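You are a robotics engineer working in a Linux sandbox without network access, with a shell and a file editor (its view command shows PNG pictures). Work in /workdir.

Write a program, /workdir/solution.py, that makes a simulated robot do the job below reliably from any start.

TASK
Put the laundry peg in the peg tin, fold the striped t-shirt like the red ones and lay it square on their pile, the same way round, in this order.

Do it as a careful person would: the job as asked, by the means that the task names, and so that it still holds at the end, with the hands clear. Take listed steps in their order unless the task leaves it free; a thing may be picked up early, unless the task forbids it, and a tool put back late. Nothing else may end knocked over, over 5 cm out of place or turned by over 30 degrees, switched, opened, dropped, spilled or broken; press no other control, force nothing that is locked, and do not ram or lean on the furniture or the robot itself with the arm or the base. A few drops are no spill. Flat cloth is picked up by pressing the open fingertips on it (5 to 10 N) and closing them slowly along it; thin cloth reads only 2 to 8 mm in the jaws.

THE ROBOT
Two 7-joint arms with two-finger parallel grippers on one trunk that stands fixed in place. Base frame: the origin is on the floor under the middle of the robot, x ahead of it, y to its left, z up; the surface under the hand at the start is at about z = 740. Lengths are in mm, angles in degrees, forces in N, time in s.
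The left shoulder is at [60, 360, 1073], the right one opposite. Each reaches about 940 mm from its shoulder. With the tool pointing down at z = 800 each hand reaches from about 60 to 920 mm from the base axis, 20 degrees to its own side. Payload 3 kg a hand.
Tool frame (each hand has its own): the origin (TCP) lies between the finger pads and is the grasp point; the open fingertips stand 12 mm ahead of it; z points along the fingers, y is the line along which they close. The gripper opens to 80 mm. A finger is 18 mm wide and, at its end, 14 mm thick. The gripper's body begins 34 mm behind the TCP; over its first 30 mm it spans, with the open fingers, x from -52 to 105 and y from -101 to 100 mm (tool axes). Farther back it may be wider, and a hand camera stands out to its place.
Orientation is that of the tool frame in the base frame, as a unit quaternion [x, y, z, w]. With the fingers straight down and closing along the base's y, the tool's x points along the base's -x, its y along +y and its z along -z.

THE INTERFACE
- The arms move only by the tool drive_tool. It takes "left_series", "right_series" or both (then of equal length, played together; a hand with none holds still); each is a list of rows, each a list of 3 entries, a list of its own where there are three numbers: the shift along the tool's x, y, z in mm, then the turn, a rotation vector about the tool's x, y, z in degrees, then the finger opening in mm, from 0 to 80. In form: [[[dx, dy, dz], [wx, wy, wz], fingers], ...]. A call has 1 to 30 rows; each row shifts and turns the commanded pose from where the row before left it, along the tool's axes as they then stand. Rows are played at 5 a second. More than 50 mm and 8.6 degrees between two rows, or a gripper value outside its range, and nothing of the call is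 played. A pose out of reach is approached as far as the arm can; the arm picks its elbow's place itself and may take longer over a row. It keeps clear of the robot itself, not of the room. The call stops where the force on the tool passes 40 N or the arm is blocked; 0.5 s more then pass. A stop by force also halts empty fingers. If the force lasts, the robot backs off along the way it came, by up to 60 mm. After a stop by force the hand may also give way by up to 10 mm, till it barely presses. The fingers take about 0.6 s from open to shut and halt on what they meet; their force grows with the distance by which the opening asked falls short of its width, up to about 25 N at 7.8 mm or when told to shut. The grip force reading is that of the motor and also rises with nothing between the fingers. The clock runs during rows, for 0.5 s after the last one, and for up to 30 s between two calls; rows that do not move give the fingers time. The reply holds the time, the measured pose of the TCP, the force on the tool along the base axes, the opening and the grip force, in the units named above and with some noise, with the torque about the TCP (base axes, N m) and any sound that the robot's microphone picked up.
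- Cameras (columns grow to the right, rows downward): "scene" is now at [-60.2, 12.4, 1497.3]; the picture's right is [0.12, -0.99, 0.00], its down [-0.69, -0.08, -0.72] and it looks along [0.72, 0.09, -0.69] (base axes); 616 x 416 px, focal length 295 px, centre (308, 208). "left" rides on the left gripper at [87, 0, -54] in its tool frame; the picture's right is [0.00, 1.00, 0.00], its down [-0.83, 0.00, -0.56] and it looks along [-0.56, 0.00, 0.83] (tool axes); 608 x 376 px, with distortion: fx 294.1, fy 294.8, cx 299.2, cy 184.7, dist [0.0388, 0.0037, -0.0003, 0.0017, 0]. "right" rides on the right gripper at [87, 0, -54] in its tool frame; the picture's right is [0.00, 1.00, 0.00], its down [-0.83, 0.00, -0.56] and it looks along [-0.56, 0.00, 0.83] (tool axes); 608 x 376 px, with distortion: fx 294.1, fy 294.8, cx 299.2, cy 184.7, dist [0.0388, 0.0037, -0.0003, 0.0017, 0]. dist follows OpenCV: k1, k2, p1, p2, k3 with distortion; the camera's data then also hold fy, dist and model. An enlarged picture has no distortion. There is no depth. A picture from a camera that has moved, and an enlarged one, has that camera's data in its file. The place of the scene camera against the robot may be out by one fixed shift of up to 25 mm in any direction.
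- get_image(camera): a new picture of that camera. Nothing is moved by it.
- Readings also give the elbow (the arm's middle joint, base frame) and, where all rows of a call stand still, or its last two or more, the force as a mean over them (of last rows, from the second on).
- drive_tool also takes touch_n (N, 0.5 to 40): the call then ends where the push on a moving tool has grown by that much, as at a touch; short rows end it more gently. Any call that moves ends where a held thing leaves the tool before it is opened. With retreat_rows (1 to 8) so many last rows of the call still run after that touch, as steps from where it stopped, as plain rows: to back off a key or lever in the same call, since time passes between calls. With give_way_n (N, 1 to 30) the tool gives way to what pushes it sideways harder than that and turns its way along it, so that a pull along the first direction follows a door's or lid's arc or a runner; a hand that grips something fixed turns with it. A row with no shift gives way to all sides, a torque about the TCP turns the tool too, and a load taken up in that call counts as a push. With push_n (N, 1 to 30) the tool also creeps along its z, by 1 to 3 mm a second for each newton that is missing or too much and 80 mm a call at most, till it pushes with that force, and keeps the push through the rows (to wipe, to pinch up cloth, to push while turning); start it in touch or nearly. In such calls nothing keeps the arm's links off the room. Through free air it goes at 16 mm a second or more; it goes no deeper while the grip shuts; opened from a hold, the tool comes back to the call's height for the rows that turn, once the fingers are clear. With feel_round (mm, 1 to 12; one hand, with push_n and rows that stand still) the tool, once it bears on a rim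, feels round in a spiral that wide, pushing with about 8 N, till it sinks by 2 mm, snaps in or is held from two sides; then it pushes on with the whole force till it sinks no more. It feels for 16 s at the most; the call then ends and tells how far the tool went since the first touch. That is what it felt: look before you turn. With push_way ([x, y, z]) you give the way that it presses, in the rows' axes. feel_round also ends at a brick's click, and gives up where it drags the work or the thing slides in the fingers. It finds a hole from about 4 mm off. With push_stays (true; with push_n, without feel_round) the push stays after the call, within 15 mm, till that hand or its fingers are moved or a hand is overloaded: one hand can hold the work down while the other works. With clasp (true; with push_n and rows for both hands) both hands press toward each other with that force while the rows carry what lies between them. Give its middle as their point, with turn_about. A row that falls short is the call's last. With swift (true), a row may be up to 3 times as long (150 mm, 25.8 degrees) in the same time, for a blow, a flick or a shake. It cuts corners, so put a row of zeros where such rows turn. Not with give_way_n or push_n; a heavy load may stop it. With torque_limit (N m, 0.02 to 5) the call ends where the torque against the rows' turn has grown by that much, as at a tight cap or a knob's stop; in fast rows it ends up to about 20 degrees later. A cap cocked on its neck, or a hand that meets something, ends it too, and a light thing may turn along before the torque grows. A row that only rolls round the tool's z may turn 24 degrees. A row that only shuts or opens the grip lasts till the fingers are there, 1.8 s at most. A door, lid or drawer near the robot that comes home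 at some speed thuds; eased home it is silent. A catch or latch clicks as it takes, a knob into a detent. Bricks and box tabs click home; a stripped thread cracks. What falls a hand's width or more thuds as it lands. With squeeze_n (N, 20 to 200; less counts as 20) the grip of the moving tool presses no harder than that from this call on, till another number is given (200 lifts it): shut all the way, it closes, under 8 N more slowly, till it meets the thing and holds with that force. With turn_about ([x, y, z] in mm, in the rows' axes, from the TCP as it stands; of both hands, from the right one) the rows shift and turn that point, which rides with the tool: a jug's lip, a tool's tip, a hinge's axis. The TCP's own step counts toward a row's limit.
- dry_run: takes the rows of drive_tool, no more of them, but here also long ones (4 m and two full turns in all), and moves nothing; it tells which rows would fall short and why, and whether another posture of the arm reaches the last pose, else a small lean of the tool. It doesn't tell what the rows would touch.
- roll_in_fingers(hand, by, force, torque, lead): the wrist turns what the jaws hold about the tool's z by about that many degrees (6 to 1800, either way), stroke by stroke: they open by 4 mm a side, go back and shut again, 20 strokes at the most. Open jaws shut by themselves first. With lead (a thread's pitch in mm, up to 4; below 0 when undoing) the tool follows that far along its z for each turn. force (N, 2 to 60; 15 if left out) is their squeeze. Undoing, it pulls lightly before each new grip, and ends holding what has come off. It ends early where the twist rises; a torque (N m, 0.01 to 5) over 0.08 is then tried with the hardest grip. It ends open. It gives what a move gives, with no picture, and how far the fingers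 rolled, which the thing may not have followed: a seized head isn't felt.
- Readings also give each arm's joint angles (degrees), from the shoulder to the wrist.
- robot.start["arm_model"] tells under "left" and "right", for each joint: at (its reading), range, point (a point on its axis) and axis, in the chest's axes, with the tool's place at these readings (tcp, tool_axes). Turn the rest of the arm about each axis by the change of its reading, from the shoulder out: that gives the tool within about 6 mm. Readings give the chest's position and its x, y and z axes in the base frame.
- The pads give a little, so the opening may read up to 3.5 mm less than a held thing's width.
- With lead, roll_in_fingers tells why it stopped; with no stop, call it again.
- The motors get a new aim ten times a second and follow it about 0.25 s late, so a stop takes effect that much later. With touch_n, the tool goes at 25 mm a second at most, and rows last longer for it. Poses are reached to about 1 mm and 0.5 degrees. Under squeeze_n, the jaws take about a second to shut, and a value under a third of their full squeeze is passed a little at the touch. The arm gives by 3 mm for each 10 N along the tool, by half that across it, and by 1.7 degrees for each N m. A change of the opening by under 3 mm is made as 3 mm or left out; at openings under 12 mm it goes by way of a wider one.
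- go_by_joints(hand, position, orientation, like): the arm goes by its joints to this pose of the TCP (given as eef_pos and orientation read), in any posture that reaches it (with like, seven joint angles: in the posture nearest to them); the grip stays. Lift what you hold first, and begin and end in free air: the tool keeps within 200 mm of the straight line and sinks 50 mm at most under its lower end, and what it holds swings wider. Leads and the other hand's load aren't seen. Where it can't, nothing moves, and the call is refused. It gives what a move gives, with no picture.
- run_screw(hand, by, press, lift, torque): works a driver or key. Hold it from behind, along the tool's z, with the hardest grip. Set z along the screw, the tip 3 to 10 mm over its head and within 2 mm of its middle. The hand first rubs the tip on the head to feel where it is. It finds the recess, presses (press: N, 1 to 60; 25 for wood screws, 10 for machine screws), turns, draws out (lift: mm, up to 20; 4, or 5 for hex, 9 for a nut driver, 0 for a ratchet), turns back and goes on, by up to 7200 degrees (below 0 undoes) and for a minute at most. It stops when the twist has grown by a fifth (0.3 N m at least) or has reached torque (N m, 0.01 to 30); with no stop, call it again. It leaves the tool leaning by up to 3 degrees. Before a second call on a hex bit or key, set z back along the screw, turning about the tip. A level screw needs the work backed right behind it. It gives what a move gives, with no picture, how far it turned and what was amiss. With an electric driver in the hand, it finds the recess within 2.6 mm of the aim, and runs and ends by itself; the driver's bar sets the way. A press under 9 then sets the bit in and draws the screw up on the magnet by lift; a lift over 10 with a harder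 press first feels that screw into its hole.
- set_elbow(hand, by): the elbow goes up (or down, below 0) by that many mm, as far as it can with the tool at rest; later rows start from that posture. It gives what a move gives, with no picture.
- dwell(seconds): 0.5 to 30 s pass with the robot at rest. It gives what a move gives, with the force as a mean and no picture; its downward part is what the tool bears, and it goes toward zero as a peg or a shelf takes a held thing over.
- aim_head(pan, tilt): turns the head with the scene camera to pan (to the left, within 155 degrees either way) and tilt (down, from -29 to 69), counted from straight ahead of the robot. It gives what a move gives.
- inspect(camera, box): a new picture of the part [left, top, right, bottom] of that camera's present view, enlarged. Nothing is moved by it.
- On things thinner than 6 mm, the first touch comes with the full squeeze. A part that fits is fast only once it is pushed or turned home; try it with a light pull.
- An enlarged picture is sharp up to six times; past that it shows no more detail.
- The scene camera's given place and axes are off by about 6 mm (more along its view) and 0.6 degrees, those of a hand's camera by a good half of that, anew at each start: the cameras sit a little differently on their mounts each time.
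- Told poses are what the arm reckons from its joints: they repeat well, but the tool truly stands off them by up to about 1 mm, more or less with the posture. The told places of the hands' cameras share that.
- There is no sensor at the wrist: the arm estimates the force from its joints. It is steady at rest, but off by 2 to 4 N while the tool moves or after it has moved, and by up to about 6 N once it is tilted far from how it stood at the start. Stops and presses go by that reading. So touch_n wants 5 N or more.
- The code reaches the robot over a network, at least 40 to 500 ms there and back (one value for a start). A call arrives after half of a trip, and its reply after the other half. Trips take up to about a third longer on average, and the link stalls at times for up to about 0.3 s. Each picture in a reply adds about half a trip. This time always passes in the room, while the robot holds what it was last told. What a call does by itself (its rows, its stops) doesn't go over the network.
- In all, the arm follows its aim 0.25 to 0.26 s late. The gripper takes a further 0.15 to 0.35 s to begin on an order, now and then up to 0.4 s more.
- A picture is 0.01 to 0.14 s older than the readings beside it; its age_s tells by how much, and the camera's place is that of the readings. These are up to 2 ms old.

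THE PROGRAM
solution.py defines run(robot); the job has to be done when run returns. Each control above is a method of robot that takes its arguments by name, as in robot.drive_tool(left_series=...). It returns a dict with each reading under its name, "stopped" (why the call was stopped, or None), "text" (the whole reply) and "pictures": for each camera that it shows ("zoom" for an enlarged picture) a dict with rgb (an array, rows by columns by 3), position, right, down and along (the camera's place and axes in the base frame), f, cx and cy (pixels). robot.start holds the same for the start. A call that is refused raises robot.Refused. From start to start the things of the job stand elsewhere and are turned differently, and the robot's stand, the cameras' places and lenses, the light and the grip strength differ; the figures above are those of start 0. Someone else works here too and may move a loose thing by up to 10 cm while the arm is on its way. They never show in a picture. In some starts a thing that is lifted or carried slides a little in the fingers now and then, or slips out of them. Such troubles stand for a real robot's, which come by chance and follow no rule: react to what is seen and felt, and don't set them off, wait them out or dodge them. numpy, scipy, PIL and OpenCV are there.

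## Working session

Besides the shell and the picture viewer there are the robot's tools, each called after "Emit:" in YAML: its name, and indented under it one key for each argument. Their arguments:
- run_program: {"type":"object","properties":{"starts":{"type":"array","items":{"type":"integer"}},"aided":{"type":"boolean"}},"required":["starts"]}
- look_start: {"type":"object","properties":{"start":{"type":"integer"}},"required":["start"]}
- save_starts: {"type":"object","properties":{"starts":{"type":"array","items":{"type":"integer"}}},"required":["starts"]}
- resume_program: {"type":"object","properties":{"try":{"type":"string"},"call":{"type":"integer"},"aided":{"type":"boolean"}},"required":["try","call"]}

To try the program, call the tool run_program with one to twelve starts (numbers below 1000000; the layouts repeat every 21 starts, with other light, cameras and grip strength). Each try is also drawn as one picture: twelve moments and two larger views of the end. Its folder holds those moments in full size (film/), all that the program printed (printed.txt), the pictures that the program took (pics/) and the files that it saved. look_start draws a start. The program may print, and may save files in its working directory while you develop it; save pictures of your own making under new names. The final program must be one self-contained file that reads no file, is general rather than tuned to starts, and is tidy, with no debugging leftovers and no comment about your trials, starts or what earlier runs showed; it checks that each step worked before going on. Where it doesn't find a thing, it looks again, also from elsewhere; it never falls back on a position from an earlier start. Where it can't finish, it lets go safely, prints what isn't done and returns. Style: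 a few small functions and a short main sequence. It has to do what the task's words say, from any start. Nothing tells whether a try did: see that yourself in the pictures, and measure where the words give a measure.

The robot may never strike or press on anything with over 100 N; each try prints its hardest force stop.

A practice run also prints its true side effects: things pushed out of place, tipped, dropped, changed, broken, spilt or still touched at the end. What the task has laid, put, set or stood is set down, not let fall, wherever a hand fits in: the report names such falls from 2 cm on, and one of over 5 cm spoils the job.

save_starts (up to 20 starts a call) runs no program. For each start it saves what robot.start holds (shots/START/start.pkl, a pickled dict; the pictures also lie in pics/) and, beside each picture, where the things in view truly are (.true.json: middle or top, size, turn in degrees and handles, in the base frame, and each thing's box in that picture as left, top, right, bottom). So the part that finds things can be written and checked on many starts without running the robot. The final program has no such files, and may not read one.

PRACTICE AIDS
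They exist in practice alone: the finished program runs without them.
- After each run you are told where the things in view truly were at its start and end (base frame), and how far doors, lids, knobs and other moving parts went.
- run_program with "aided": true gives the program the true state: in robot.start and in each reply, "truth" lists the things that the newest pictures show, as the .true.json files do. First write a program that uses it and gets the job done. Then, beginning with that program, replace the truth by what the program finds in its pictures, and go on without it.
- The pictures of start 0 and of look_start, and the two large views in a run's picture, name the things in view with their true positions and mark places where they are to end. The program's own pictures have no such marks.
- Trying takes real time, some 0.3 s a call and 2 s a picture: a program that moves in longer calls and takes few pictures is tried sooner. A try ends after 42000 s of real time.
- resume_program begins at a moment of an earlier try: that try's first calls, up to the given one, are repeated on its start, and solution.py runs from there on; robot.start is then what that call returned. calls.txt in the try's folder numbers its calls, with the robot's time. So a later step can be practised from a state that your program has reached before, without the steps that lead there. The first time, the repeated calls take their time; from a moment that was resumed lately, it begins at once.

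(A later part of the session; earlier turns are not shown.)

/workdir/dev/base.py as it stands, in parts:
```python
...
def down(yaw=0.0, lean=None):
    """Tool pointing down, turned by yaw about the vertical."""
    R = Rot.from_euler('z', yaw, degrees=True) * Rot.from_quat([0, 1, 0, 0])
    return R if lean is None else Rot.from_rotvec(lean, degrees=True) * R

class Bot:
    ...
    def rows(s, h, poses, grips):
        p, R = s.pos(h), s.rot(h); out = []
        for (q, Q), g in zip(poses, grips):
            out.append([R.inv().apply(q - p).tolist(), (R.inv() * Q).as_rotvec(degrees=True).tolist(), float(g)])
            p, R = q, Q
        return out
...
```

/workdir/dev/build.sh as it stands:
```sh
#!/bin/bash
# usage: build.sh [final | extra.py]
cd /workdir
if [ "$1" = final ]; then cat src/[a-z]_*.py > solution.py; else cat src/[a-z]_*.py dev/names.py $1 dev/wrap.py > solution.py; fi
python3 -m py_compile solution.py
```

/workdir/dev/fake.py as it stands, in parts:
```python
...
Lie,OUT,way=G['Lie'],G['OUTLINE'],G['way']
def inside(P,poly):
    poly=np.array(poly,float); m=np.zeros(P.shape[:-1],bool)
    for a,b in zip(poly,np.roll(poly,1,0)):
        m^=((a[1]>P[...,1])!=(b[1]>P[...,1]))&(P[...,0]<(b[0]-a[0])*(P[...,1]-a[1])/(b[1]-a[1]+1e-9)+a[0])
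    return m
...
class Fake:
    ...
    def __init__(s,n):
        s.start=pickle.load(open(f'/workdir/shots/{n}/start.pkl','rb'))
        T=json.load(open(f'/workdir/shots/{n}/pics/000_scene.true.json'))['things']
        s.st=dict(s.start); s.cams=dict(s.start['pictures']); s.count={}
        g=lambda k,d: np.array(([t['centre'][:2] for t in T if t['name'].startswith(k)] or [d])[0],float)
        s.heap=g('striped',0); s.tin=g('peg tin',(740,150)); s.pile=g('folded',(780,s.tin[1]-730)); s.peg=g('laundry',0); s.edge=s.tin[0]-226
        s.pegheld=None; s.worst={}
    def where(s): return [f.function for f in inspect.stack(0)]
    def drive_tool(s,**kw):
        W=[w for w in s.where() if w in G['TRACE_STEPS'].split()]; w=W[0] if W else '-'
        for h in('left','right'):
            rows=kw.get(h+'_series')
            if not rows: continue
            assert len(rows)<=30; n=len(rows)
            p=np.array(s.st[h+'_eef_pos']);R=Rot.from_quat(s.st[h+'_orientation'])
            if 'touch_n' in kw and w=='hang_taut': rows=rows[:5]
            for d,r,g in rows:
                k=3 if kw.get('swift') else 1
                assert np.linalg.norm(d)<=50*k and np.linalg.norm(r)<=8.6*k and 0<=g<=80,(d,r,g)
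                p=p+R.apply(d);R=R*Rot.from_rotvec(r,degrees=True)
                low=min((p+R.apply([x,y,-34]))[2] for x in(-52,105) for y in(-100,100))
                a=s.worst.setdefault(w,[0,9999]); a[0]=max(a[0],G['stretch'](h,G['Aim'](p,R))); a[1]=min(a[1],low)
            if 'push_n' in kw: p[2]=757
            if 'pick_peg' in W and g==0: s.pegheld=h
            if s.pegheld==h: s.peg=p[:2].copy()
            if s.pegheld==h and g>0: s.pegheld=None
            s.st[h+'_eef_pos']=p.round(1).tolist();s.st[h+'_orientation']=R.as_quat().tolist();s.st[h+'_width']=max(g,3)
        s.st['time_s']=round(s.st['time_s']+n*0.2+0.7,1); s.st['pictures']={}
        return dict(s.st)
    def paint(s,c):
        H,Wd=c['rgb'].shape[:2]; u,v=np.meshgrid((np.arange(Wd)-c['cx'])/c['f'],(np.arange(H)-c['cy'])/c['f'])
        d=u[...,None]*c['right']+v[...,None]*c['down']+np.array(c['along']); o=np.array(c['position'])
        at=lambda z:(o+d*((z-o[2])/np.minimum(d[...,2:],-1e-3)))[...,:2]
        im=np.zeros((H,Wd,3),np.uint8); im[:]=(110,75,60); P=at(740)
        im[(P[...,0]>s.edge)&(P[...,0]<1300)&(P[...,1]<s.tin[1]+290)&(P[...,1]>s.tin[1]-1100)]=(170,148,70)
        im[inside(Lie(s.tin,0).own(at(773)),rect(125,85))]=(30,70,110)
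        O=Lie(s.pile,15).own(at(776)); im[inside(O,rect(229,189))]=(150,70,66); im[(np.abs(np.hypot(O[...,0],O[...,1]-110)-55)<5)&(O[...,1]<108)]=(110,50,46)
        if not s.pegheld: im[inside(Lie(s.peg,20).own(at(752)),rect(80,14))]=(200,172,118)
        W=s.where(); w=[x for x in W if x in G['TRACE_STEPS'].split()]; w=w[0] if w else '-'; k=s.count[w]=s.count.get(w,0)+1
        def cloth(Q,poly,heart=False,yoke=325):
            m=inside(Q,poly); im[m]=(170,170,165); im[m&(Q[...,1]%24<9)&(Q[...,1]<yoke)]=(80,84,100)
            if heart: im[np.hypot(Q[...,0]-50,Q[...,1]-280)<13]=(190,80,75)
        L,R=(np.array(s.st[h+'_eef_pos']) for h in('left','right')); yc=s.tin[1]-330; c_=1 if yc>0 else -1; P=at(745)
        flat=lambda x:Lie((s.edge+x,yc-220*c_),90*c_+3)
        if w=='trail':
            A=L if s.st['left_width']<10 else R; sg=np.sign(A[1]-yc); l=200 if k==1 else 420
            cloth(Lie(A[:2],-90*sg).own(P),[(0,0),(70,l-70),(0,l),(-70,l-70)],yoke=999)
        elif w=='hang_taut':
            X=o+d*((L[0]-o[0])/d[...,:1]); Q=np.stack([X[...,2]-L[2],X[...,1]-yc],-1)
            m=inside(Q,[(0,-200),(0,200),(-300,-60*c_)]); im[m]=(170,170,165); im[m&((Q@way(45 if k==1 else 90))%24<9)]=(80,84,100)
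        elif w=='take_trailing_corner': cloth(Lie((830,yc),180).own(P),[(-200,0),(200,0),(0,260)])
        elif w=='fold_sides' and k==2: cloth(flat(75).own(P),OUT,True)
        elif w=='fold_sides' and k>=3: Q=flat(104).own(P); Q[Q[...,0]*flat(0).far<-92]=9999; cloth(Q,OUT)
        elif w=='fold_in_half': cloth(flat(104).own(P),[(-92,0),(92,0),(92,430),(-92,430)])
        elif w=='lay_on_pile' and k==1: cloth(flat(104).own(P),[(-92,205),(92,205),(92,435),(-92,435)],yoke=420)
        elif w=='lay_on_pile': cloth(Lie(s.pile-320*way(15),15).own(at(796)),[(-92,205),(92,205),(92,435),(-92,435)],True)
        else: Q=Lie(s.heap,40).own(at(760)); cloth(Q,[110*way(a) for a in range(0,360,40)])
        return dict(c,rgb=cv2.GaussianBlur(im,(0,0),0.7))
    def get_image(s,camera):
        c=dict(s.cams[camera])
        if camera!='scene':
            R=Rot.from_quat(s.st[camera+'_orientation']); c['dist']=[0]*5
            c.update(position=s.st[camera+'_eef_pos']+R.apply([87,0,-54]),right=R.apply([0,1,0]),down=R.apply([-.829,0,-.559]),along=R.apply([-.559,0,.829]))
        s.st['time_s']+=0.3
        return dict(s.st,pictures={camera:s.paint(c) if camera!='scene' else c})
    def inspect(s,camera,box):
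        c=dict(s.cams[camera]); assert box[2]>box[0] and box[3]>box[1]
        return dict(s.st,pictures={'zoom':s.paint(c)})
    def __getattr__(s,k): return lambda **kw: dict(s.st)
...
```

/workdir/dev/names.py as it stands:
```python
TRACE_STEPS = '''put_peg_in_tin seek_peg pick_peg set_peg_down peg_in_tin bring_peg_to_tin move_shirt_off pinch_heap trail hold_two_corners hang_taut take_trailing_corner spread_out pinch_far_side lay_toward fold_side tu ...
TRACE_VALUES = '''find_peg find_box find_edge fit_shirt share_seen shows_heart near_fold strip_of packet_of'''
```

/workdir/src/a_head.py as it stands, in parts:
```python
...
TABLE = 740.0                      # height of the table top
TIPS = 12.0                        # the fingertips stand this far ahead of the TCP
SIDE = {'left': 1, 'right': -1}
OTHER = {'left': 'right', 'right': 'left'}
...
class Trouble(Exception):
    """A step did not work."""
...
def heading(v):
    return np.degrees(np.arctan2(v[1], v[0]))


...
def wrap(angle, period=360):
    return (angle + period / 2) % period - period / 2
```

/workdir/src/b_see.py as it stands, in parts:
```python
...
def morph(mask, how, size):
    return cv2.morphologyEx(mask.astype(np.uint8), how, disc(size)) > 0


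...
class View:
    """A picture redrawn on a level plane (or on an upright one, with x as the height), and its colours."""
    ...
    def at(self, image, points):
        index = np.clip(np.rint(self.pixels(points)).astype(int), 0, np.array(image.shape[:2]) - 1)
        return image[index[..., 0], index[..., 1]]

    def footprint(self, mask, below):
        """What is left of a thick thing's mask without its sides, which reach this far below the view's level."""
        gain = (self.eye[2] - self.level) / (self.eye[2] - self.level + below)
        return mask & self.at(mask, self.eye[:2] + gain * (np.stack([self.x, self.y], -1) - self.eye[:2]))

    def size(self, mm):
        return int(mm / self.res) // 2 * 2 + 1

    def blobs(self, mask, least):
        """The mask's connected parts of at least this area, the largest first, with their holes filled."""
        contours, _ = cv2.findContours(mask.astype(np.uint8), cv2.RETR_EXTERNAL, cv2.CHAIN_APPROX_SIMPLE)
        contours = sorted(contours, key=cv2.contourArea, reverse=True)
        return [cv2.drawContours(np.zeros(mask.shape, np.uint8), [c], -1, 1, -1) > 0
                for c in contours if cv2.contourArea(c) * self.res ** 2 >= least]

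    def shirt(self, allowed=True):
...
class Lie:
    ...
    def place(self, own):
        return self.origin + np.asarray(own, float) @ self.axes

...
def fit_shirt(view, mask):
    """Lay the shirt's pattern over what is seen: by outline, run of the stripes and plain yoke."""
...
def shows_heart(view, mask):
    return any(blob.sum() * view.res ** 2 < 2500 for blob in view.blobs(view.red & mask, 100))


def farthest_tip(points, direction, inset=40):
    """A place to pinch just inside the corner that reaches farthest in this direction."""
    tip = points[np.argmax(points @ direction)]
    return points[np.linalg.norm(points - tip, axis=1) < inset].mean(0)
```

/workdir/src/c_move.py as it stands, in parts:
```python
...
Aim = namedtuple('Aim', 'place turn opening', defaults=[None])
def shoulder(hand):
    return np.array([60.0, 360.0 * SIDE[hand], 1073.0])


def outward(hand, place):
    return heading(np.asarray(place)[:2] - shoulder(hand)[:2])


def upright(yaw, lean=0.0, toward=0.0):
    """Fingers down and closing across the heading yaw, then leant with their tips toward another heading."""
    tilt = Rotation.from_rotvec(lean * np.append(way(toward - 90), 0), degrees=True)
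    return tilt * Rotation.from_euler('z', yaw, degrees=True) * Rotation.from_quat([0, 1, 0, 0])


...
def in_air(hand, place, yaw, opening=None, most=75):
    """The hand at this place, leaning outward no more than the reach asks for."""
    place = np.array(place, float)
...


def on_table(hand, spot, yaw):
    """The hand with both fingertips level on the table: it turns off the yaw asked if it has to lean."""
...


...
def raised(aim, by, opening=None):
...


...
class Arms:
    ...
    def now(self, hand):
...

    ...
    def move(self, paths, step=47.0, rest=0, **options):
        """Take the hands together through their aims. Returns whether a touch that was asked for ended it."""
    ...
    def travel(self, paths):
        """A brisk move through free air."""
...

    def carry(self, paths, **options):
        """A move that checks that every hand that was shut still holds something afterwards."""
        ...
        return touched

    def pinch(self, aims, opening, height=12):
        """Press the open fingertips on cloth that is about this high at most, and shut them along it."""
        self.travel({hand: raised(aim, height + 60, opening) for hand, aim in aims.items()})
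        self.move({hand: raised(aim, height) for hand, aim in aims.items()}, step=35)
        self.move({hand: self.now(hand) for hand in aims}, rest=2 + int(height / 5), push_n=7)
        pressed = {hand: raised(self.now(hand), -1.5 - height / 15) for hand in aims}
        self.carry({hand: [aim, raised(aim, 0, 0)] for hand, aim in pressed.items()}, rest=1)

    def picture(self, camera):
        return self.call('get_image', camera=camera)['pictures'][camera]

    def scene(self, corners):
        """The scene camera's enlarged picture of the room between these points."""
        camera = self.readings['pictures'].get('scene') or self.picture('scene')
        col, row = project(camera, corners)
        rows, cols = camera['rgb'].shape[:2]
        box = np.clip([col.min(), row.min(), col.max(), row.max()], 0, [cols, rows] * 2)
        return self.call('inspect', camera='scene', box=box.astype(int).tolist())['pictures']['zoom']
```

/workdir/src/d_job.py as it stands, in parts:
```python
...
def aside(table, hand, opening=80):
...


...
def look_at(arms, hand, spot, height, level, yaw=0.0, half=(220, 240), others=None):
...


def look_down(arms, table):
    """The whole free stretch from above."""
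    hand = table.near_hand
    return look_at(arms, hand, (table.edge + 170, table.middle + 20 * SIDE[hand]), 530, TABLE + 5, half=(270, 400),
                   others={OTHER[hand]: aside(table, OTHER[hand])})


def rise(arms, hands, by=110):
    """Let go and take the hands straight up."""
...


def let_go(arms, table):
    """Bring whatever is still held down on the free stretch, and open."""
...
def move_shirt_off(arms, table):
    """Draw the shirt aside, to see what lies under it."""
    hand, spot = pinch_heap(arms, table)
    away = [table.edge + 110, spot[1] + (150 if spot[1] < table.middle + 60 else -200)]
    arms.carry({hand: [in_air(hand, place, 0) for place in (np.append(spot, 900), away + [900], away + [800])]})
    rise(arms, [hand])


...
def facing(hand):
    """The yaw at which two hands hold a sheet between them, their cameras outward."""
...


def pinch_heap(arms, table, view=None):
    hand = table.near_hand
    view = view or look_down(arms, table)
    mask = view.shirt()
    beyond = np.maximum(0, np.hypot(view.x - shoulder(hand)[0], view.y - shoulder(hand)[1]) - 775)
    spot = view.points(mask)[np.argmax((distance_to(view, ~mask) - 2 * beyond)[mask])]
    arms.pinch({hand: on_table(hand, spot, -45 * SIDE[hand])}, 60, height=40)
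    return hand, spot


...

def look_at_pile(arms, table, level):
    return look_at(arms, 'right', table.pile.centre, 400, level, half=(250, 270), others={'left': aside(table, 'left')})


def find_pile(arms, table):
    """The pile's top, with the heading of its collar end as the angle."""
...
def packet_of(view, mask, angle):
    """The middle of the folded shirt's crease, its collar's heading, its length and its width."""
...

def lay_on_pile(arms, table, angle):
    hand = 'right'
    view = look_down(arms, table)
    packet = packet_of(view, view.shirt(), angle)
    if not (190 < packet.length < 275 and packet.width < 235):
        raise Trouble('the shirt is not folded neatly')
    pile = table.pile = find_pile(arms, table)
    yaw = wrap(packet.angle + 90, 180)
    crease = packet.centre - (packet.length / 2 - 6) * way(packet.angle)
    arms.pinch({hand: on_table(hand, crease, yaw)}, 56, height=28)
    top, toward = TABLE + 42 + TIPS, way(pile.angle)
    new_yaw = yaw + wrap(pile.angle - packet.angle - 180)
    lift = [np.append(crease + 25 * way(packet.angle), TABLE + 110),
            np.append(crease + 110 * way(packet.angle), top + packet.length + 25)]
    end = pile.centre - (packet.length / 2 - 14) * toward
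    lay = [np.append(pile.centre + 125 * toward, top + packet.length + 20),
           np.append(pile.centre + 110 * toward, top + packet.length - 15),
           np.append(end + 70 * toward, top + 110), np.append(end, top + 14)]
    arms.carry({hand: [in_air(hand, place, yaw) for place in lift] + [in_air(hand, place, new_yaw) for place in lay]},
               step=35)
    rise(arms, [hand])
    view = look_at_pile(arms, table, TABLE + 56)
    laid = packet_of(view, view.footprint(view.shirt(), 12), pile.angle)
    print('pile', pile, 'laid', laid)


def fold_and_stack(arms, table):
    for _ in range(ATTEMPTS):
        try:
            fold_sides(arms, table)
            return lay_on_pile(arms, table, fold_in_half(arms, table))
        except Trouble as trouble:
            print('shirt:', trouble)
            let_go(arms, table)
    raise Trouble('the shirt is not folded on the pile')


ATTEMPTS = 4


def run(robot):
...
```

```bash
cd /workdir && cp -r src src_A && python3 - <<'EOF'
import re
s=open('src/c_move.py').read()
a=s.index("    def pinch("); b=s.index("    def picture(")
s=s[:a]+'''    def pinch(self, aims, opening, height=10, shift=(0, 0)):
        """Press the open fingertips on cloth that is about this high at most, and shut them along it."""
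        self.move({hand: [raised(aim, height + z, opening) for z in (65, 65, 25, 0)] for hand, aim in aims.items()}, step=95)
        paths = {hand: [self.now(hand)] * (3 + int(height / 5)) for hand in aims}
        for path in paths.values():
            path.append(Aim(path[0].place + np.append(shift, 0), path[0].turn, 0))
        self.carry(paths, push_n=7)

'''+s[b:]
s=s.replace("""        camera = self.readings['pictures'].get('scene') or self.picture('scene')
""","""        camera = self.robot.start['pictures']['scene']
""")
open('src/c_move.py','w').write(s)

s=open('src/d_job.py').read()
s=s.replace('''def look_down(arms, table):
    """The whole free stretch from above."""
    hand = table.near_hand
    return look_at(arms, hand, (table.edge + 170, table.middle + 20 * SIDE[hand]), 530, TABLE + 5, half=(270, 400),
''','''def look_down(arms, table, height=530, level=TABLE + 5):
    """The whole free stretch from above."""
    hand = table.near_hand
    return look_at(arms, hand, (table.edge + 0.32 * height, table.middle), height, level, half=(0.6 * height, 400),
''')
s=s.replace("hand, spot = pinch_heap(arms, table)","hand, spot = pinch_corner(arms, table, look_down(arms, table))")
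a=s.index("def pinch_heap(")
s=s[:a]+'''def pinch_corner(arms, table, view):
    """Take the shirt by the corner that sticks out at its near left."""
    tip = farthest_tip(view.points(view.shirt()), way(120), 36)
    hand = 'right' if np.linalg.norm(tip - shoulder('right')[:2]) < 805 else 'left'
    arms.travel({OTHER[hand]: aside(table, OTHER[hand])})
    arms.pinch({hand: on_table(hand, tip, 30 if hand == 'right' else -60)}, 36, height=20)
    return hand, tip


def trail(arms, table, hand):
    """Let the shirt hang from the hand, draw it out on the table, and find the corner that trails."""
    other, side, x = OTHER[hand], SIDE[hand], table.edge + 135
    places = [arms.now(hand).place + [0, 0, 130], [x, table.middle - 60 * side, 1300]]
    arms.carry({hand: [in_air(hand, place, facing(hand)) for place in places], other: aside(table, other)}, step=70)
    places = [[x, table.middle - 150 * side, 1270], [x, table.middle + 270 * side, 885]]
    arms.carry({hand: [in_air(hand, place, facing(hand)) for place in places]})
    view = look_at(arms, other, (x, table.middle - 50 * side), 340, TABLE + 5, facing(other), half=(200, 290))
    tip = farthest_tip(view.points(view.shirt()), [0, -side], 30)
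    return tip, np.linalg.norm(tip - arms.now(hand).place[:2]) + 85


def take_far_corner(arms, table, hand):
    """With a corner in this hand, get the corner that is farthest from it into the other one."""
    other = OTHER[hand]
    for _ in range(6):
        tip, length = trail(arms, table, hand)
        if length > 420:
            return arms.pinch({other: on_table(other, tip, facing(other))}, 32)
        arms.move({hand: raised(arms.now(hand), -70), other: aside(table, other)})
        rise(arms, [hand], 50)
        arms.pinch({hand: on_table(hand, tip, facing(hand) / 2)}, 36, height=15)
    raise Trouble('the shirt does not hang free')


def sheet(table, x, z, span):
    return {hand: in_air(hand, [x, table.middle + SIDE[hand] * span / 2, z], facing(hand)) for hand in SIDE}


def sweep(table, span, places):
    """Both hands' paths through these (x, height over the table)."""
    return {hand: [sheet(table, x, TABLE + z, span)[hand] for x, z in places] for hand in SIDE}


def span_of(arms):
    return np.linalg.norm(arms.now('left').place - arms.now('right').place)


def lift_sheet(arms, table, span):
    aims = sheet(table, table.edge + 150, 1215, span)
    arms.carry({hand: [raised(arms.now(hand), 70), aim] for hand, aim in aims.items()})


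def see_hanging(arms, table):
    """The scene camera's view of the hanging shirt, its striped part, and how level the stripes run (-1 to 1)."""
    (x, _, z), span = arms.now('left').place, span_of(arms)
    low, high = (TABLE, table.middle - span / 2 - 100), (z - 20, table.middle + span / 2 + 100)
    picture = arms.scene([[x, y, height] for height in (low[0], high[0] + 60) for y in (low[1], high[1])])
    view = View(picture, low, high, x, 2.5, upright=True)
    stripes = view.stripes(view.shirt())
    striped = view.blobs(np.abs(stripes) > 0.6, 3000)
    if not striped:
        raise Trouble('the shirt is not in view')
    return view, view.points(striped[0]), stripes[striped[0]].mean().real


def lay_away(arms, table, depth, span):
    """Lay the lowest part of the hanging shirt on the table, so that it trails toward the robot."""
    x = min(table.edge + depth - 5, 860)
    arms.carry(sweep(table, span, [(x - depth - 25, depth + 25), (x, 85)]))
    return x


def take_trailing_corner(arms, table, keeper, x):
    hand = OTHER[keeper]
    rise(arms, [hand], 60)
    view = look_at(arms, hand, (table.edge + 110, table.middle), 360, TABLE + 5, facing(hand), half=(190, 300))
    mask = view.shirt(view.x < x - 60)
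    striped = morph(np.abs(view.stripes(mask)) > 0.6, cv2.MORPH_OPEN, view.size(14))
    tip = farthest_tip(view.points(striped), [-1, -0.5 * SIDE[keeper]])
    tip[0] = max(tip[0], table.edge + 22)
    arms.pinch({hand: on_table(hand, tip, heading(arms.now(keeper).place[:2] - tip))}, 36)


def hold_by_sleeves(arms, table, view):
    """From a heap to a sheet that hangs square from both hands. Returns how far it hangs down."""
    keeper, _ = pinch_corner(arms, table, view)
    take_far_corner(arms, table, keeper)
    for _ in range(7):
        lift_sheet(arms, table, max(span_of(arms) + 10, 290))
        arms.carry(sheet(table, table.edge + 150, 1215, 550), step=10, touch_n=5)
        span = span_of(arms)
        _, points, level = see_hanging(arms, table)
        depth = 1215 - points[:, 0].min()
        if level > 0.7 and depth > 270:
            return depth
        if span > 485 and depth > 200:
            lowest = points[points[:, 0] < points[:, 0].min() + 50]
            keeper = 'right' if lowest[:, 1].mean() > table.middle else 'left'
            take_trailing_corner(arms, table, keeper, lay_away(arms, table, depth, span - 25))
        else:
            arms.move({hand: raised(arms.now(hand), 0, 0 if hand == keeper else 40) for hand in SIDE}, rest=2)
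            take_far_corner(arms, table, keeper)
    raise Trouble('the shirt does not open')


def hold_by_hem(arms, table, depth):
    """Lay the sheet down and lift it by the two corners that trail. Returns whether its front faces the robot."""
    lay_away(arms, table, depth, span_of(arms) - 25)
    rise(arms, SIDE, 70)
    view = look_down(arms, table, 400)
    points = view.points(view.shirt())
    corners = {hand: farthest_tip(points, [-1, SIDE[hand]], 46) for hand in SIDE}
    if not 220 < np.linalg.norm(corners['left'] - corners['right']) < 310:
        raise Trouble('the hem does not lie straight')
    arms.pinch({hand: on_table(hand, corners[hand], facing(hand)) for hand in SIDE}, 30)
    lift_sheet(arms, table, span_of(arms) + 3)
    view, points, level = see_hanging(arms, table)
    if level < 0.6:
        raise Trouble('the shirt does not hang square')
    return shows_heart(view, view.shirt())


# ---------------------------------------------------------------- folding

FOLD = 88.0                        # u of the side folds


def lay_in_half(arms, table, front_to_robot):
    """Lay the upper half down on its front, and the hem half back over it."""
    ahead = -1 if front_to_robot else 1
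    collar = table.edge + (255 if front_to_robot else 15)
    path = [(-50, 450), (-25, 425), (300, 165), (215, 170), (120, 110), (36, 26)]
    arms.carry(sweep(table, span_of(arms), [(collar + ahead * x, z) for x, z in path]), step=40)
    rise(arms, SIDE, 70)
    return Lie((collar + ahead * 440, table.middle), 0 if front_to_robot else 180)


def fold_in(arms, hand, lie, grip, line):
    """Take the cloth at this (u, v) and lay it over the fold line at that u."""
    u, v = grip
    out = np.sign(u)
    yaw = wrap(lie.angle, 180)
    arms.pinch({hand: on_table(hand, lie.place(grip), yaw)}, 28, shift=-10 * out * lie.axes[0])
    radius = abs(u - line) - 14
    arc = [(0.65, 0.55), (0, 0.8), (-0.65, 0.55), (-1, 0)]
    places = [np.append(lie.place([line + out * x * radius, v]), TABLE + TIPS + 16 + z * radius) for x, z in arc]
    arms.carry({hand: [in_air(hand, place, yaw, most=20) for place in places]}, step=35)
    rise(arms, [hand], 70)


def fold_sides(arms, table, lie):
    for _ in range(3):
        view = look_down(arms, table, 450, TABLE + 8)
        points = lie.own(view.points(view.shirt()))
        sides = [side for side in (1, -1) if (side * points[:, 0]).max() > FOLD + 24]
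        if not sides:
            return
        for side in sides:
            reach = (side * points[:, 0]).max()
            grip = farthest_tip(points, [side, 0], 75 if reach > 200 else 42)
            hand = 'left' if side * lie.axes[0, 1] > 0 else 'right'
            arms.travel({OTHER[hand]: aside(table, OTHER[hand])})
            fold_in(arms, hand, lie, grip, side * FOLD)
    look_down(arms, table, 450, TABLE + 8)


# ---------------------------------------------------------------- stacking

'''+s[s.index("def look_at_pile("):s.index("def lay_on_pile(")]+'''def lay_on_pile(arms, table, angle):
    hand = 'right'
    pile = table.pile = find_pile(arms, table)
    view = look_down(arms, table, 400, TABLE + 14)
    packet = packet_of(view, view.shirt(), angle)
    arms.travel({'left': aside(table, 'left')})
    crease = packet.centre - (packet.length / 2 - 14) * way(packet.angle)
    options = [(wrap(packet.angle + side), pile.angle - side) for side in (90, -90)]
    yaw, new_yaw = min(options, key=lambda o: max(abs(o[0] - outward(hand, crease) - 45), abs(o[1] - outward(hand, pile.centre) - 45)))
    arms.pinch({hand: on_table(hand, crease, yaw)}, 56, height=24)
    top, toward = TABLE + 42 + TIPS, way(pile.angle)
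    lift = [np.append(crease + 25 * way(packet.angle), TABLE + 110),
            np.append(crease + 110 * way(packet.angle), top + packet.length + 25)]
    end = pile.centre - (packet.length / 2 - 14) * toward
    lay = [np.append(pile.centre + 125 * toward, top + packet.length + 20),
           np.append(pile.centre + 110 * toward, top + packet.length - 15),
           np.append(end + 70 * toward, top + 110), np.append(end, top + 14)]
    between = in_air(hand, (lift[-1] + lay[0]) / 2, (yaw + new_yaw) / 2)
    arms.carry({hand: [in_air(hand, place, yaw) for place in lift] + [between, in_air(hand, lay[0], new_yaw)]}, step=35)
    peek(arms, hand)
    arms.carry({hand: [in_air(hand, place, new_yaw) for place in lay[1:]]}, step=35)
    rise(arms, [hand])
    view = look_at_pile(arms, table, TABLE + 56)
    laid = packet_of(view, view.footprint(view.shirt(), 12), pile.angle)
    print('pile', np.round(np.hstack(pile)), 'laid', np.round(np.hstack(laid)))


def peek(arms, hand):
    pass


def fold_and_stack(arms, table):
    for _ in range(ATTEMPTS):
        try:
            depth = hold_by_sleeves(arms, table, look_down(arms, table))
            lie = lay_in_half(arms, table, hold_by_hem(arms, table, depth))
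            fold_sides(arms, table, lie)
            return lay_on_pile(arms, table, lie.angle)
        except Trouble as trouble:
            print('shirt:', trouble)
            let_go(arms, table)
    raise Trouble('the shirt is not folded on the pile')


'''+s[s.index("ATTEMPTS = 4"):]
open('src/d_job.py','w').write(s)
open('dev/names.py','w').write("""
TRACE_STEPS = '''put_peg_in_tin seek_peg pick_peg set_peg_down peg_in_tin bring_peg_to_tin move_shirt_off pinch_corner trail take_far_corner see_hanging lay_away take_trailing_corner hold_by_sleeves hold_by_hem lay_in_half fold_in fold_sides fold_in_half lay_flat find_pile lay_on_pile let_go'''
TRACE_VALUES = '''find_peg find_box find_edge fit_shirt shows_heart packet_of'''
""")
EOF
cat > dev/x.py <<'EOF'

LIMIT = 260
ATTEMPTS = 2
def peek(arms, hand):
    p = arms.now(hand).place
    pic = arms.scene([p + [0, y, z] for y in (-220, 220) for z in (-320, 60)])
    cv2.imwrite(f"peek{_S['calls']}.png", pic['rgb'][..., ::-1])

def lay_flat(arms, table):
    span, e = span_of(arms), table.edge
    arms.carry(sweep(table, span, [(e + 150, 455)]), rest=3)
    arms.carry(sweep(table, span, [(e + 240, 455), (e + 330, 440), (e + 335, 370), (e + 325, 280), (e + 280, 200), (e + 220, 150)]), step=110)
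    arms.scene([[x, y, TABLE] for x in (470, 1100) for y in (-400, 400)])
    arms.carry(sweep(table, span, [(e + 40, 26)]))
    rise(arms, SIDE, 70)
    view = look_down(arms, table, 560)
    return fit_shirt(view, view.shirt())

def fold_in_half(arms, table, lie):
    view = look_down(arms, table, 560)
    own = lie.own(view.points(view.shirt()))
    hem = own[:, 1].min(); mid = own[own[:, 1] < hem + 60, 0]; mid = (mid.min() + mid.max()) / 2
    turns = {h: upright(facing(h), 17, facing(h)) for h in SIDE}
    arms.pinch({h: Aim(np.append(lie.place([mid - SIDE[h] * 62, hem + 24]), TABLE + TIPS), turns[h]) for h in SIDE}, 32, height=14)
    c = table.edge + 25
    path = [(c - 20, 45), (c - 188, 40), (c - 120, 120), (c, 170), (c + 105, 115), (c + 188, 32)]
    y = lie.place([mid, 200])[1]
    arms.carry({h: [Aim(np.array([x, y + SIDE[h] * 62, TABLE + z]), turns[h]) for x, z in path] for h in SIDE}, step=40)
    rise(arms, SIDE, 70)

if __import__('os').getcwd().endswith(('start3', 'start15')):
    def fold_and_stack(arms, table):
        for _ in range(2):
            try:
                depth = hold_by_sleeves(arms, table, look_down(arms, table))
                hold_by_hem(arms, table, depth)
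                lie = lay_flat(arms, table)
                fold_sides(arms, table, lie)
                fold_in_half(arms, table, lie)
                return lay_on_pile(arms, table, 0)
            except Trouble as trouble:
                print('shirt:', trouble)
                let_go(arms, table)
EOF
python3 - <<'EOF'
s=open('/workdir/dev/fake.py').read()
s=s.replace("if 'touch_n' in kw and w=='hang_taut': rows=rows[:5]","if 'touch_n' in kw and w=='hold_by_sleeves': rows=rows[:(9 if s.count.get('see_hanging',0)==0 else 3)]")
a=s.index("        elif w=='hang_taut':"); b=s.index("        else: Q=Lie(s.heap")
s=s[:a]+'''        elif w=='see_hanging':
            X=o+d*((L[0]-o[0])/d[...,:1]); Q=np.stack([X[...,2]-L[2],X[...,1]-yc],-1)
            m=inside(Q,[(0,-200),(0,200),(-300,60*c_)] if k==1 else [(0,-160),(0,160),(-330,160),(-330,-160)]); im[m]=(170,170,165); im[m&((Q@way(45 if k==1 else 0))%24<9)]=(80,84,100)
            if s.front: im[np.hypot(Q[...,0]+260,Q[...,1]-50)<13]=(190,80,75)
        elif w=='take_trailing_corner': cloth(Lie((800,yc),180).own(P),[(-200,0),(200,0),(0,240)])
        elif w=='hold_by_hem' or w=='lay_flat': cloth(Lie((s.edge+50,yc),0).own(P),OUT)
        elif w in('fold_sides','lay_on_pile','fold_in_half') and 'look_at_pile' not in W:
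            Q=(Lie((s.edge-185,yc),0) if s.front else Lie((s.edge+455,yc),180)).own(P); Q[Q[...,1]<215]=9999
            if k>1 or w!='fold_sides': Q[np.abs(Q[...,0])>92]=9999
            cloth(Q,OUT,yoke=999)
        elif w=='lay_on_pile': cloth(Lie(s.pile-320*way(15),15).own(at(796)),[(-92,205),(92,205),(92,435),(-92,435)],True)
'''+s[b:]
s=s.replace("s.pegheld=None; s.worst={}","s.pegheld=None; s.worst={}; s.front=n not in (0,6,13,19)")
s=s.replace("        return dict(s.st,pictures={camera:","        return dict(pictures={camera:").replace("return dict(s.st,pictures={'zoom'","return dict(pictures={'zoom'")
open('/workdir/dev/fake.py','w').write(s)
EOF
dev/build.sh dev/x.py && for n in 0 1 3 13 15; do python3 dev/fake.py $n; done
```

```text
pile [ 764. -341.  230.  189.   15.] laid [ 763. -341.  231.  185.   15.]
sim time 176.8
{}
pile [ 837. -435.  228.  190.   15.] laid [ 836. -435.  231.  186.   15.]
sim time 189.6
{}
pile [ 781. -380.  229.  190.   15.] laid [ 780. -380.  231.  186.   15.]
sim time 168.4
{}
pile [ 814. -328.  229.  190.   15.] laid [ 813. -328.  231.  186.   15.]
sim time 170.6
{}
pile [ 799. -439.  229.  190.   15.] laid [ 798. -439.  231.  186.   15.]
sim time 183.2
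{}
```

Emit:
run_program:
  starts: [0,1,2,3,15]
  aided: true

```text
start 0: the program ran to its end; ended at 263 s after 126 calls; force stops 0; side effects: yd tee is still touched; picture: runs/009_start0/film.png
truly, at the start (base frame, mm): laundry peg middle [622.0, -131.0, 748.0], turned -34.0 degrees; tin top [740.0, 400.0, 744.0], turned 0.0 degrees; striped t-shirt middle [801.0, 102.0, 762.0], its own corners (two of the hem, then the upper outer ends) [[752.0, 74.0, 743.0], [804.0, 108.0, 742.0], [839.0, 43.0, 741.0], [747.0, 212.0, 742.0]], the middle of its top edge [843.0, 141.0, 742.0], 22% lying open; folded red t-shirt middle [763.0, -341.0, 771.0], turned -64.0 degrees; folded red t-shirt middle [760.0, -341.0, 750.0], turned -67.0 degrees; peg tin middle [740.0, 400.0, 757.0], turned 0.0 degrees
truly, at the end (base frame, mm): laundry peg middle [721.0, 398.0, 752.0], turned 0.0 degrees; tin top [740.0, 400.0, 744.0], turned 0.0 degrees; striped t-shirt middle [773.0, -330.0, 800.0], its own corners (two of the hem, then the upper outer ends) [[811.0, -293.0, 816.0], [848.0, -330.0, 793.0], [902.0, -340.0, 752.0], [824.0, -208.0, 764.0]], the middle of its top edge [812.0, -300.0, 783.0], 30% lying open; folded red t-shirt middle [763.0, -341.0, 771.0], turned -64.0 degrees; folded red t-shirt middle [760.0, -341.0, 750.0], turned -67.0 degrees; peg tin middle [740.0, 400.0, 757.0], turned 0.0 degrees
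TIME UP
sim time 263.1

start 1: the program ran to its end; ended at 262 s after 127 calls; force stops 0; side effects: yd tee is still touched; picture: runs/009_start1/film.png
truly, at the start (base frame, mm): laundry peg middle [690.0, -282.0, 748.0], turned -3.0 degrees; tin top [740.0, 250.0, 744.0], turned 0.0 degrees; striped t-shirt middle [721.0, -50.0, 762.0], its own corners (two of the hem, then the upper outer ends) [[670.0, -72.0, 743.0], [725.0, -44.0, 742.0], [752.0, -112.0, 741.0], [679.0, 66.0, 742.0]], the middle of its top edge [767.0, -15.0, 742.0], 22% lying open; peg tin middle [740.0, 250.0, 757.0], turned 0.0 degrees; folded red t-shirt middle [835.0, -435.0, 771.0], turned -78.0 degrees; folded red t-shirt middle [834.0, -426.0, 750.0], turned -80.0 degrees
truly, at the end (base frame, mm): laundry peg middle [739.0, 255.0, 750.0], turned -4.0 degrees; tin top [740.0, 250.0, 744.0], turned 0.0 degrees; striped t-shirt middle [669.0, -48.0, 1120.0], its own corners (two of the hem, then the upper outer ends) [[723.0, -225.0, 1019.0], [675.0, -220.0, 1127.0], [634.0, 107.0, 1047.0], [641.0, -158.0, 1162.0]], the middle of its top edge [649.0, 107.0, 1164.0], 21% lying open
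TIME UP
sim time 262.3

start 2: the program ran to its end; ended at 263 s after 127 calls; force stops 0; side effects: yd tee is still touched; picture: runs/009_start2/film.png
truly, at the start (base frame, mm): laundry peg middle [671.0, -228.0, 748.0], turned -78.0 degrees; tin top [740.0, 250.0, 744.0], turned 0.0 degrees; striped t-shirt middle [708.0, -57.0, 762.0], its own corners (two of the hem, then the upper outer ends) [[653.0, -63.0, 743.0], [714.0, -53.0, 742.0], [720.0, -126.0, 741.0], [703.0, 66.0, 742.0]], the middle of its top edge [763.0, -39.0, 742.0], 22% lying open; peg tin middle [740.0, 250.0, 757.0], turned 0.0 degrees; folded red t-shirt middle [773.0, -421.0, 771.0], turned -74.0 degrees; folded red t-shirt middle [771.0, -413.0, 750.0], turned -77.0 degrees
truly, at the end (base frame, mm): laundry peg middle [721.0, 261.0, 752.0], turned 178.0 degrees; tin top [739.0, 253.0, 744.0], turned -1.0 degrees; striped t-shirt middle [663.0, 73.0, 773.0], its own corners (two of the hem, then the upper outer ends) [[675.0, -140.0, 749.0], [709.0, -40.0, 742.0], [658.0, 216.0, 750.0], [583.0, 15.0, 755.0]], the middle of its top edge [645.0, 217.0, 798.0], 31% lying open; peg tin middle [739.0, 253.0, 757.0], turned -1.0 degrees; folded red t-shirt middle [773.0, -421.0, 771.0], turned -74.0 degrees; folded red t-shirt middle [771.0, -413.0, 750.0], turned -77.0 degrees
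TIME UP
sim time 263.4

start 3: the program ran to its end; ended at 264 s after 122 calls; force stops 0; side effects: yd tee is still touched; picture: runs/009_start3/film.png
truly, at the start (base frame, mm): laundry peg middle [604.0, -82.0, 748.0], turned 130.0 degrees; tin top [740.0, 350.0, 744.0], turned 0.0 degrees; striped t-shirt middle [737.0, 79.0, 762.0], its own corners (two of the hem, then the upper outer ends) [[695.0, 44.0, 743.0], [740.0, 86.0, 742.0], [785.0, 28.0, 741.0], [665.0, 179.0, 742.0]], the middle of its top edge [773.0, 125.0, 742.0], 22% lying open; peg tin middle [740.0, 350.0, 757.0], turned 0.0 degrees
truly, at the end (base frame, mm): laundry peg middle [723.0, 353.0, 752.0], turned 180.0 degrees; tin top [740.0, 350.0, 744.0], turned 0.0 degrees; striped t-shirt middle [695.0, -53.0, 754.0], its own corners (two of the hem, then the upper outer ends) [[767.0, 223.0, 742.0], [551.0, 44.0, 750.0], [651.0, -276.0, 751.0], [570.0, 3.0, 758.0]], the middle of its top edge [708.0, -214.0, 782.0], 49% lying open; folded red t-shirt middle [868.0, -380.0, 750.0], turned -121.0 degrees; folded red t-shirt middle [869.0, -389.0, 771.0], turned -118.0 degrees; peg tin middle [740.0, 350.0, 757.0], turned 0.0 degrees
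shirt: the striped t-shirt is not in view
shirt: the shirt does not open
TIME UP
sim time 264.4

start 15: the program ran to its end; ended at 260 s after 121 calls; force stops 0; side effects: yd tee is still touched; picture: runs/009_start15/film.png
truly, at the start (base frame, mm): laundry peg middle [836.0, -242.0, 748.0], turned 15.0 degrees; tin top [740.0, 300.0, 744.0], turned 0.0 degrees; striped t-shirt middle [737.0, -70.0, 762.0], its own corners (two of the hem, then the upper outer ends) [[698.0, -109.0, 743.0], [739.0, -63.0, 742.0], [789.0, -117.0, 741.0], [657.0, 23.0, 742.0]], the middle of its top edge [768.0, -21.0, 742.0], 22% lying open; folded red t-shirt middle [798.0, -439.0, 771.0], turned -78.0 degrees; folded red t-shirt middle [797.0, -430.0, 750.0], turned -81.0 degrees; peg tin middle [740.0, 300.0, 757.0], turned 0.0 degrees
truly, at the end (base frame, mm): laundry peg middle [721.0, 299.0, 752.0], turned 0.0 degrees; tin top [740.0, 300.0, 744.0], turned 0.0 degrees; striped t-shirt middle [670.0, -25.0, 1100.0], its own corners (two of the hem, then the upper outer ends) [[668.0, 133.0, 982.0], [668.0, 209.0, 1153.0], [657.0, -55.0, 1000.0], [676.0, -159.0, 985.0]], the middle of its top edge [664.0, -231.0, 1192.0], 22% lying open
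shirt: the striped t-shirt is not in view
TIME UP
sim time 260.1
```

```bash
cd /workdir; cat > dev/story.py <<'EOF'
import sys,re,numpy as np
# compact story of the unfolding
last=None;t=0;pos={}
for line in open(sys.argv[1]):
    s=line.strip()
    m=re.match(r'#(\d+) t([\d.]+)',s)
    if m:
        n,t=m.group(1),m.group(2)
        for h,p,w in re.findall(r'([LR])\[([^\]]*)\] F\[[^\]]*\] w([\d.]+)',s): pos[h]=(np.array(eval(p)),float(w))
        if 'push_n' in s and len(sys.argv)>2: print('  pinch',n,t,re.sub(r'^.*push_n ','',s).replace(', ',','))
        if 'stopped' in s and 'asked' not in s: print('  STOP',n,s[-150:])
        continue
    if s.startswith('truth'):
        m=re.match(r'truth \(.*?\) (\(\(.*\)\)) neck (\(.*?\)) open ([\d.]+)',s)
        if m: last=np.array(list(eval(m.group(1)))+[eval(m.group(2))]); op=m.group(3)
    if s.startswith('view'): v=s.split()[1][:3]
    held=''
    if last is not None:
        for h,(p,w) in pos.items():
            if w<15:
                d=np.linalg.norm(last-p,axis=1); held+=f" {h}:{['H0','H1','S2','S3','N'][d.argmin()]}@{d.min():.0f}w{w}"
    if s.startswith('< trail'): print(f'#{n} t{t} {v} trail',s[8:],held)
    if s.startswith('< see_hanging'):
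        sp=np.linalg.norm(pos['L'][0]-pos['R'][0]); print(f'#{n} t{t} {v} hang span {sp:.0f} level',s.split(',')[-1][:-1],'depth',round(pos['L'][0][2]-last[:,2].min()),held)
    if s.startswith('!') or s.startswith('< shows') or re.match(r'> (hold_by|lay_in|fold_|lay_on|lay_flat|take_trail)',s): print(f'#{n} t{t}',s[:110])
EOF
for s in 0 1 2 3 15; do echo == $s; python3 dev/story.py runs/009_start$s/log.txt; done
```

```text
== 0
#24 t34.0 > hold_by_sleeves . . .
#31 t50.8 v10 trail ([627.9, 4.2],381.58)  L:S3@147w2.0
#39 t71.3 v11 trail ([729.3, -90.9],480.59)  L:H1@9w2.0
#44 t87.7 v12 hang span 536 level -0.08 depth 205  L:H1@8w2.0 R:N@88w2.3
#46 t91.6 > take_trailing_corner . . right 764.60
#53 t107.8 v14 hang span 402 level -0.89 depth 377  L:H0@17w2.3 R:S3@111w2.3
#58 t119.7 v15 trail ([672.7, 161.1],486.74)  R:S3@117w2.2
#63 t130.6 v16 hang span 520 level -0.26 depth 244  L:H1@24w2.5 R:S3@110w2.2
#65 t134.5 > take_trailing_corner . . right 774.60
#72 t150.8 v18 hang span 384 level 0.87 depth 364  L:S2@19w3.4 R:S3@71w2.2
#72 t150.8 > hold_by_hem . . 375.00
#80 t168.4 v20 hang span 282 level 0.81 depth 405  L:H1@23w2.2 R:H0@25w2.9
#80 t168.4 < shows_heart True
#80 t168.4 > lay_in_half . . True
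#83 t176.7 > fold_sides . . Lie([334.6, 29.6],0.0)
#86 t181.8 > fold_in . right Lie([334.6, 29.6],0.0) [171.6, 353.9] 88.00
#91 t192.8 > fold_in . left Lie([334.6, 29.6],0.0) [-152.4, 332.5] -88.00
#98 t205.0 > fold_in . left Lie([334.6, 29.6],0.0) [-102.8, 413.4] -88.00
#105 t217.6 > fold_in . right Lie([334.6, 29.6],0.0) [93.9, 349.4] 88.00
#110 t227.7 > fold_in . left Lie([334.6, 29.6],0.0) [-97.7, 377.9] -88.00
#115 t237.8 > lay_on_pile . . 0
== 1
#37 t50.5 > hold_by_sleeves . . .
#44 t65.8 v13 trail ([589.7, -6.1],388.42)  R:S3@145w2.0
#52 t86.0 v14 trail ([672.0, -4.1],386.05)  R:S2@96w1.5
#60 t105.5 v15 trail ([699.7, -84.8],310.99)  R:H0@133w2.8
#68 t125.6 v16 trail ([631.8, 2.3],394.02)  R:S2@29w3.8
#76 t148.1 v17 trail ([686.2, 92.9],482.97)  R:H0@26w2.0
#81 t160.4 v18 hang span 512 level -0.26 depth 223  L:N@74w4.0 R:H0@26w2.2
#83 t164.4 > take_trailing_corner . . left 784.60
#90 t178.9 v20 hang span 414 level -0.51 depth 260  L:N@64w4.0 R:H1@21w3.5
#95 t190.0 v21 trail ([669.3, -122.9],445.18)  L:N@76w3.8
#100 t205.1 v22 hang span 493 level -0.35 depth 226  L:N@76w3.8 R:H0@93w2.0
#102 t208.9 > take_trailing_corner . . left 772.10
#109 t222.5 v24 hang span 406 level -0.40 depth 202  L:N@66w3.8 R:H1@72w3.5
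#114 t233.3 v25 trail ([671.1, -116.7],437.56)  L:N@75w3.8
#119 t245.7 v26 hang span 494 level -0.34 depth 213  L:N@75w3.8 R:H0@78w2.8
#121 t249.5 > take_trailing_corner . . left 769.60
== 2
#37 t49.2 > hold_by_sleeves . . .
#44 t67.5 v13 trail ([640.1, -7.4],374.51)  R:S3@144w2.6
#52 t85.8 v14 trail ([654.1, -26.6],354.54)  R:S2@34w3.6
#60 t104.3 v15 trail ([714.9, 77.3],461.72)  R:H0@19w2.8
#65 t114.0 v16 hang span 482 level -0.06 depth 204  L:N@73w2.4 R:H0@18w2.8
#70 t126.2 v17 trail ([684.9, 106.1],483.06)  R:H0@44w2.8
#75 t139.5 v18 hang span 481 level 0.04 depth 196  L:N@127w2.2 R:H0@35w2.8
#80 t150.6 v19 trail ([660.6, 116.0],496.10)  R:H0@43w2.8
#85 t164.2 v20 hang span 495 level -0.03 depth 193  L:N@116w4.4 R:H0@37w2.8
#87 t168.2 > take_trailing_corner . . right 760.60
#94 t183.3 v22 hang span 357 level -0.79 depth 405  L:S3@47w4.4 R:H0@42w2.8
#99 t194.7 v23 trail ([678.3, 110.1],489.96)  R:H0@45w2.8
#104 t209.0 v24 hang span 491 level -0.02 depth 188  L:N@89w6.0 R:H0@37w2.8
#106 t213.4 > take_trailing_corner . . left 738.10
#113 t227.7 v26 hang span 398 level -0.19 depth 236  L:N@86w6.0 R:H1@32w2.6
#118 t238.6 v27 trail ([668.9, -103.3],432.90)  L:N@92w4.8
#123 t253.6 v28 hang span 484 level -0.12 depth 190  L:N@89w4.8 R:H0@25w4.4
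== 3
#24 t31.4 > hold_by_sleeves . . .
#31 t50.8 v10 trail ([652.1, 145.8],502.14)  R:H0@348w0.8
#36 t60.8 v11 hang span 550 level -0.39 depth 423  L:S3@168w3.0 R:S3@500w0.8
#38 t65.5 > take_trailing_corner . . right 860
#40 t68.9 !  take_trailing_corner the striped t-shirt is not in view
#40 t68.9 !  hold_by_sleeves the striped t-shirt is not in view
#46 t78.7 > hold_by_sleeves . . .
#53 t98.0 v14 trail ([662.5, 68.3],424.12)  R:N@46w3.8
#58 t109.0 v15 hang span 507 level -0.22 depth 226  L:H0@14w3.2 R:N@60w3.8
#60 t113.5 > take_trailing_corner . . right 740.60
#67 t128.2 v17 hang span 391 level -0.86 depth 292  L:H1@20w3.2 R:N@44w3.8
#72 t140.2 v18 trail ([681.7, 79.9],436.94)  R:N@53w3.8
#77 t156.0 v19 hang span 497 level -0.24 depth 231  L:H0@18w4.2 R:N@59w3.8
#79 t160.3 > take_trailing_corner . . right 748.10
#86 t174.1 v21 hang span 391 level -0.89 depth 291  L:H1@13w3.4 R:N@45w3.8
#91 t184.7 v22 trail ([707.5, 82.2],441.86)  R:N@59w3.8
#96 t200.1 v23 hang span 520 level -0.10 depth 221  L:H0@19w3.0 R:N@71w3.7
#98 t203.8 > take_trailing_corner . . right 740.60
#105 t221.0 v25 hang span 397 level -0.89 depth 296  L:H1@27w3.5 R:N@60w3.8
#110 t232.3 v26 trail ([679.7, 76.8],434.37)  R:N@65w3.7
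#115 t247.7 v27 hang span 516 level -0.17 depth 229  L:H0@22w4.2 R:N@71w3.7
#117 t251.4 > take_trailing_corner . . right 740.60
#122 t264.4 !  hold_by_sleeves the shirt does not open
== 15
#37 t52.8 > hold_by_sleeves . . .
#44 t72.3 v13 trail ([634.1, 14.1],368.80)  R:S3@144w1.8
#52 t91.6 v14 trail ([684.5, -48.9],308.96)  R:S2@79w3.4
#60 t113.7 v15 trail ([627.6, 28.8],384.81)  R:H0@108w3.2
#68 t131.8 v16 trail ([609.1, 33.0],393.24)  R:N@79w1.9
#76 t151.9 v17 trail ([687.0, 128.2],484.00)  R:H1@28w2.3
#81 t167.2 v18 hang span 528 level 0.27 depth 286  L:S3@18w4.0 R:H1@22w2.3
#83 t172.1 > take_trailing_corner . . left 801.10
#85 t175.4 !  take_trailing_corner the striped t-shirt is not in view
#85 t175.4 !  hold_by_sleeves the striped t-shirt is not in view
#91 t187.1 > hold_by_sleeves . . .
#98 t203.2 v21 trail ([643.1, 148.4],502.54)  R:N@23w1.9
#103 t218.5 v22 hang span 518 level -0.46 depth 223  L:H1@31w2.9 R:N@16w1.9
#105 t222.3 > take_trailing_corner . . right 771.10
#112 t235.8 v24 hang span 454 level -0.59 depth 254  L:H0@17w3.1 R:N@15w1.9
#117 t247.4 v25 trail ([710.2, 162.2],520.75)  R:N@23w1.9
```

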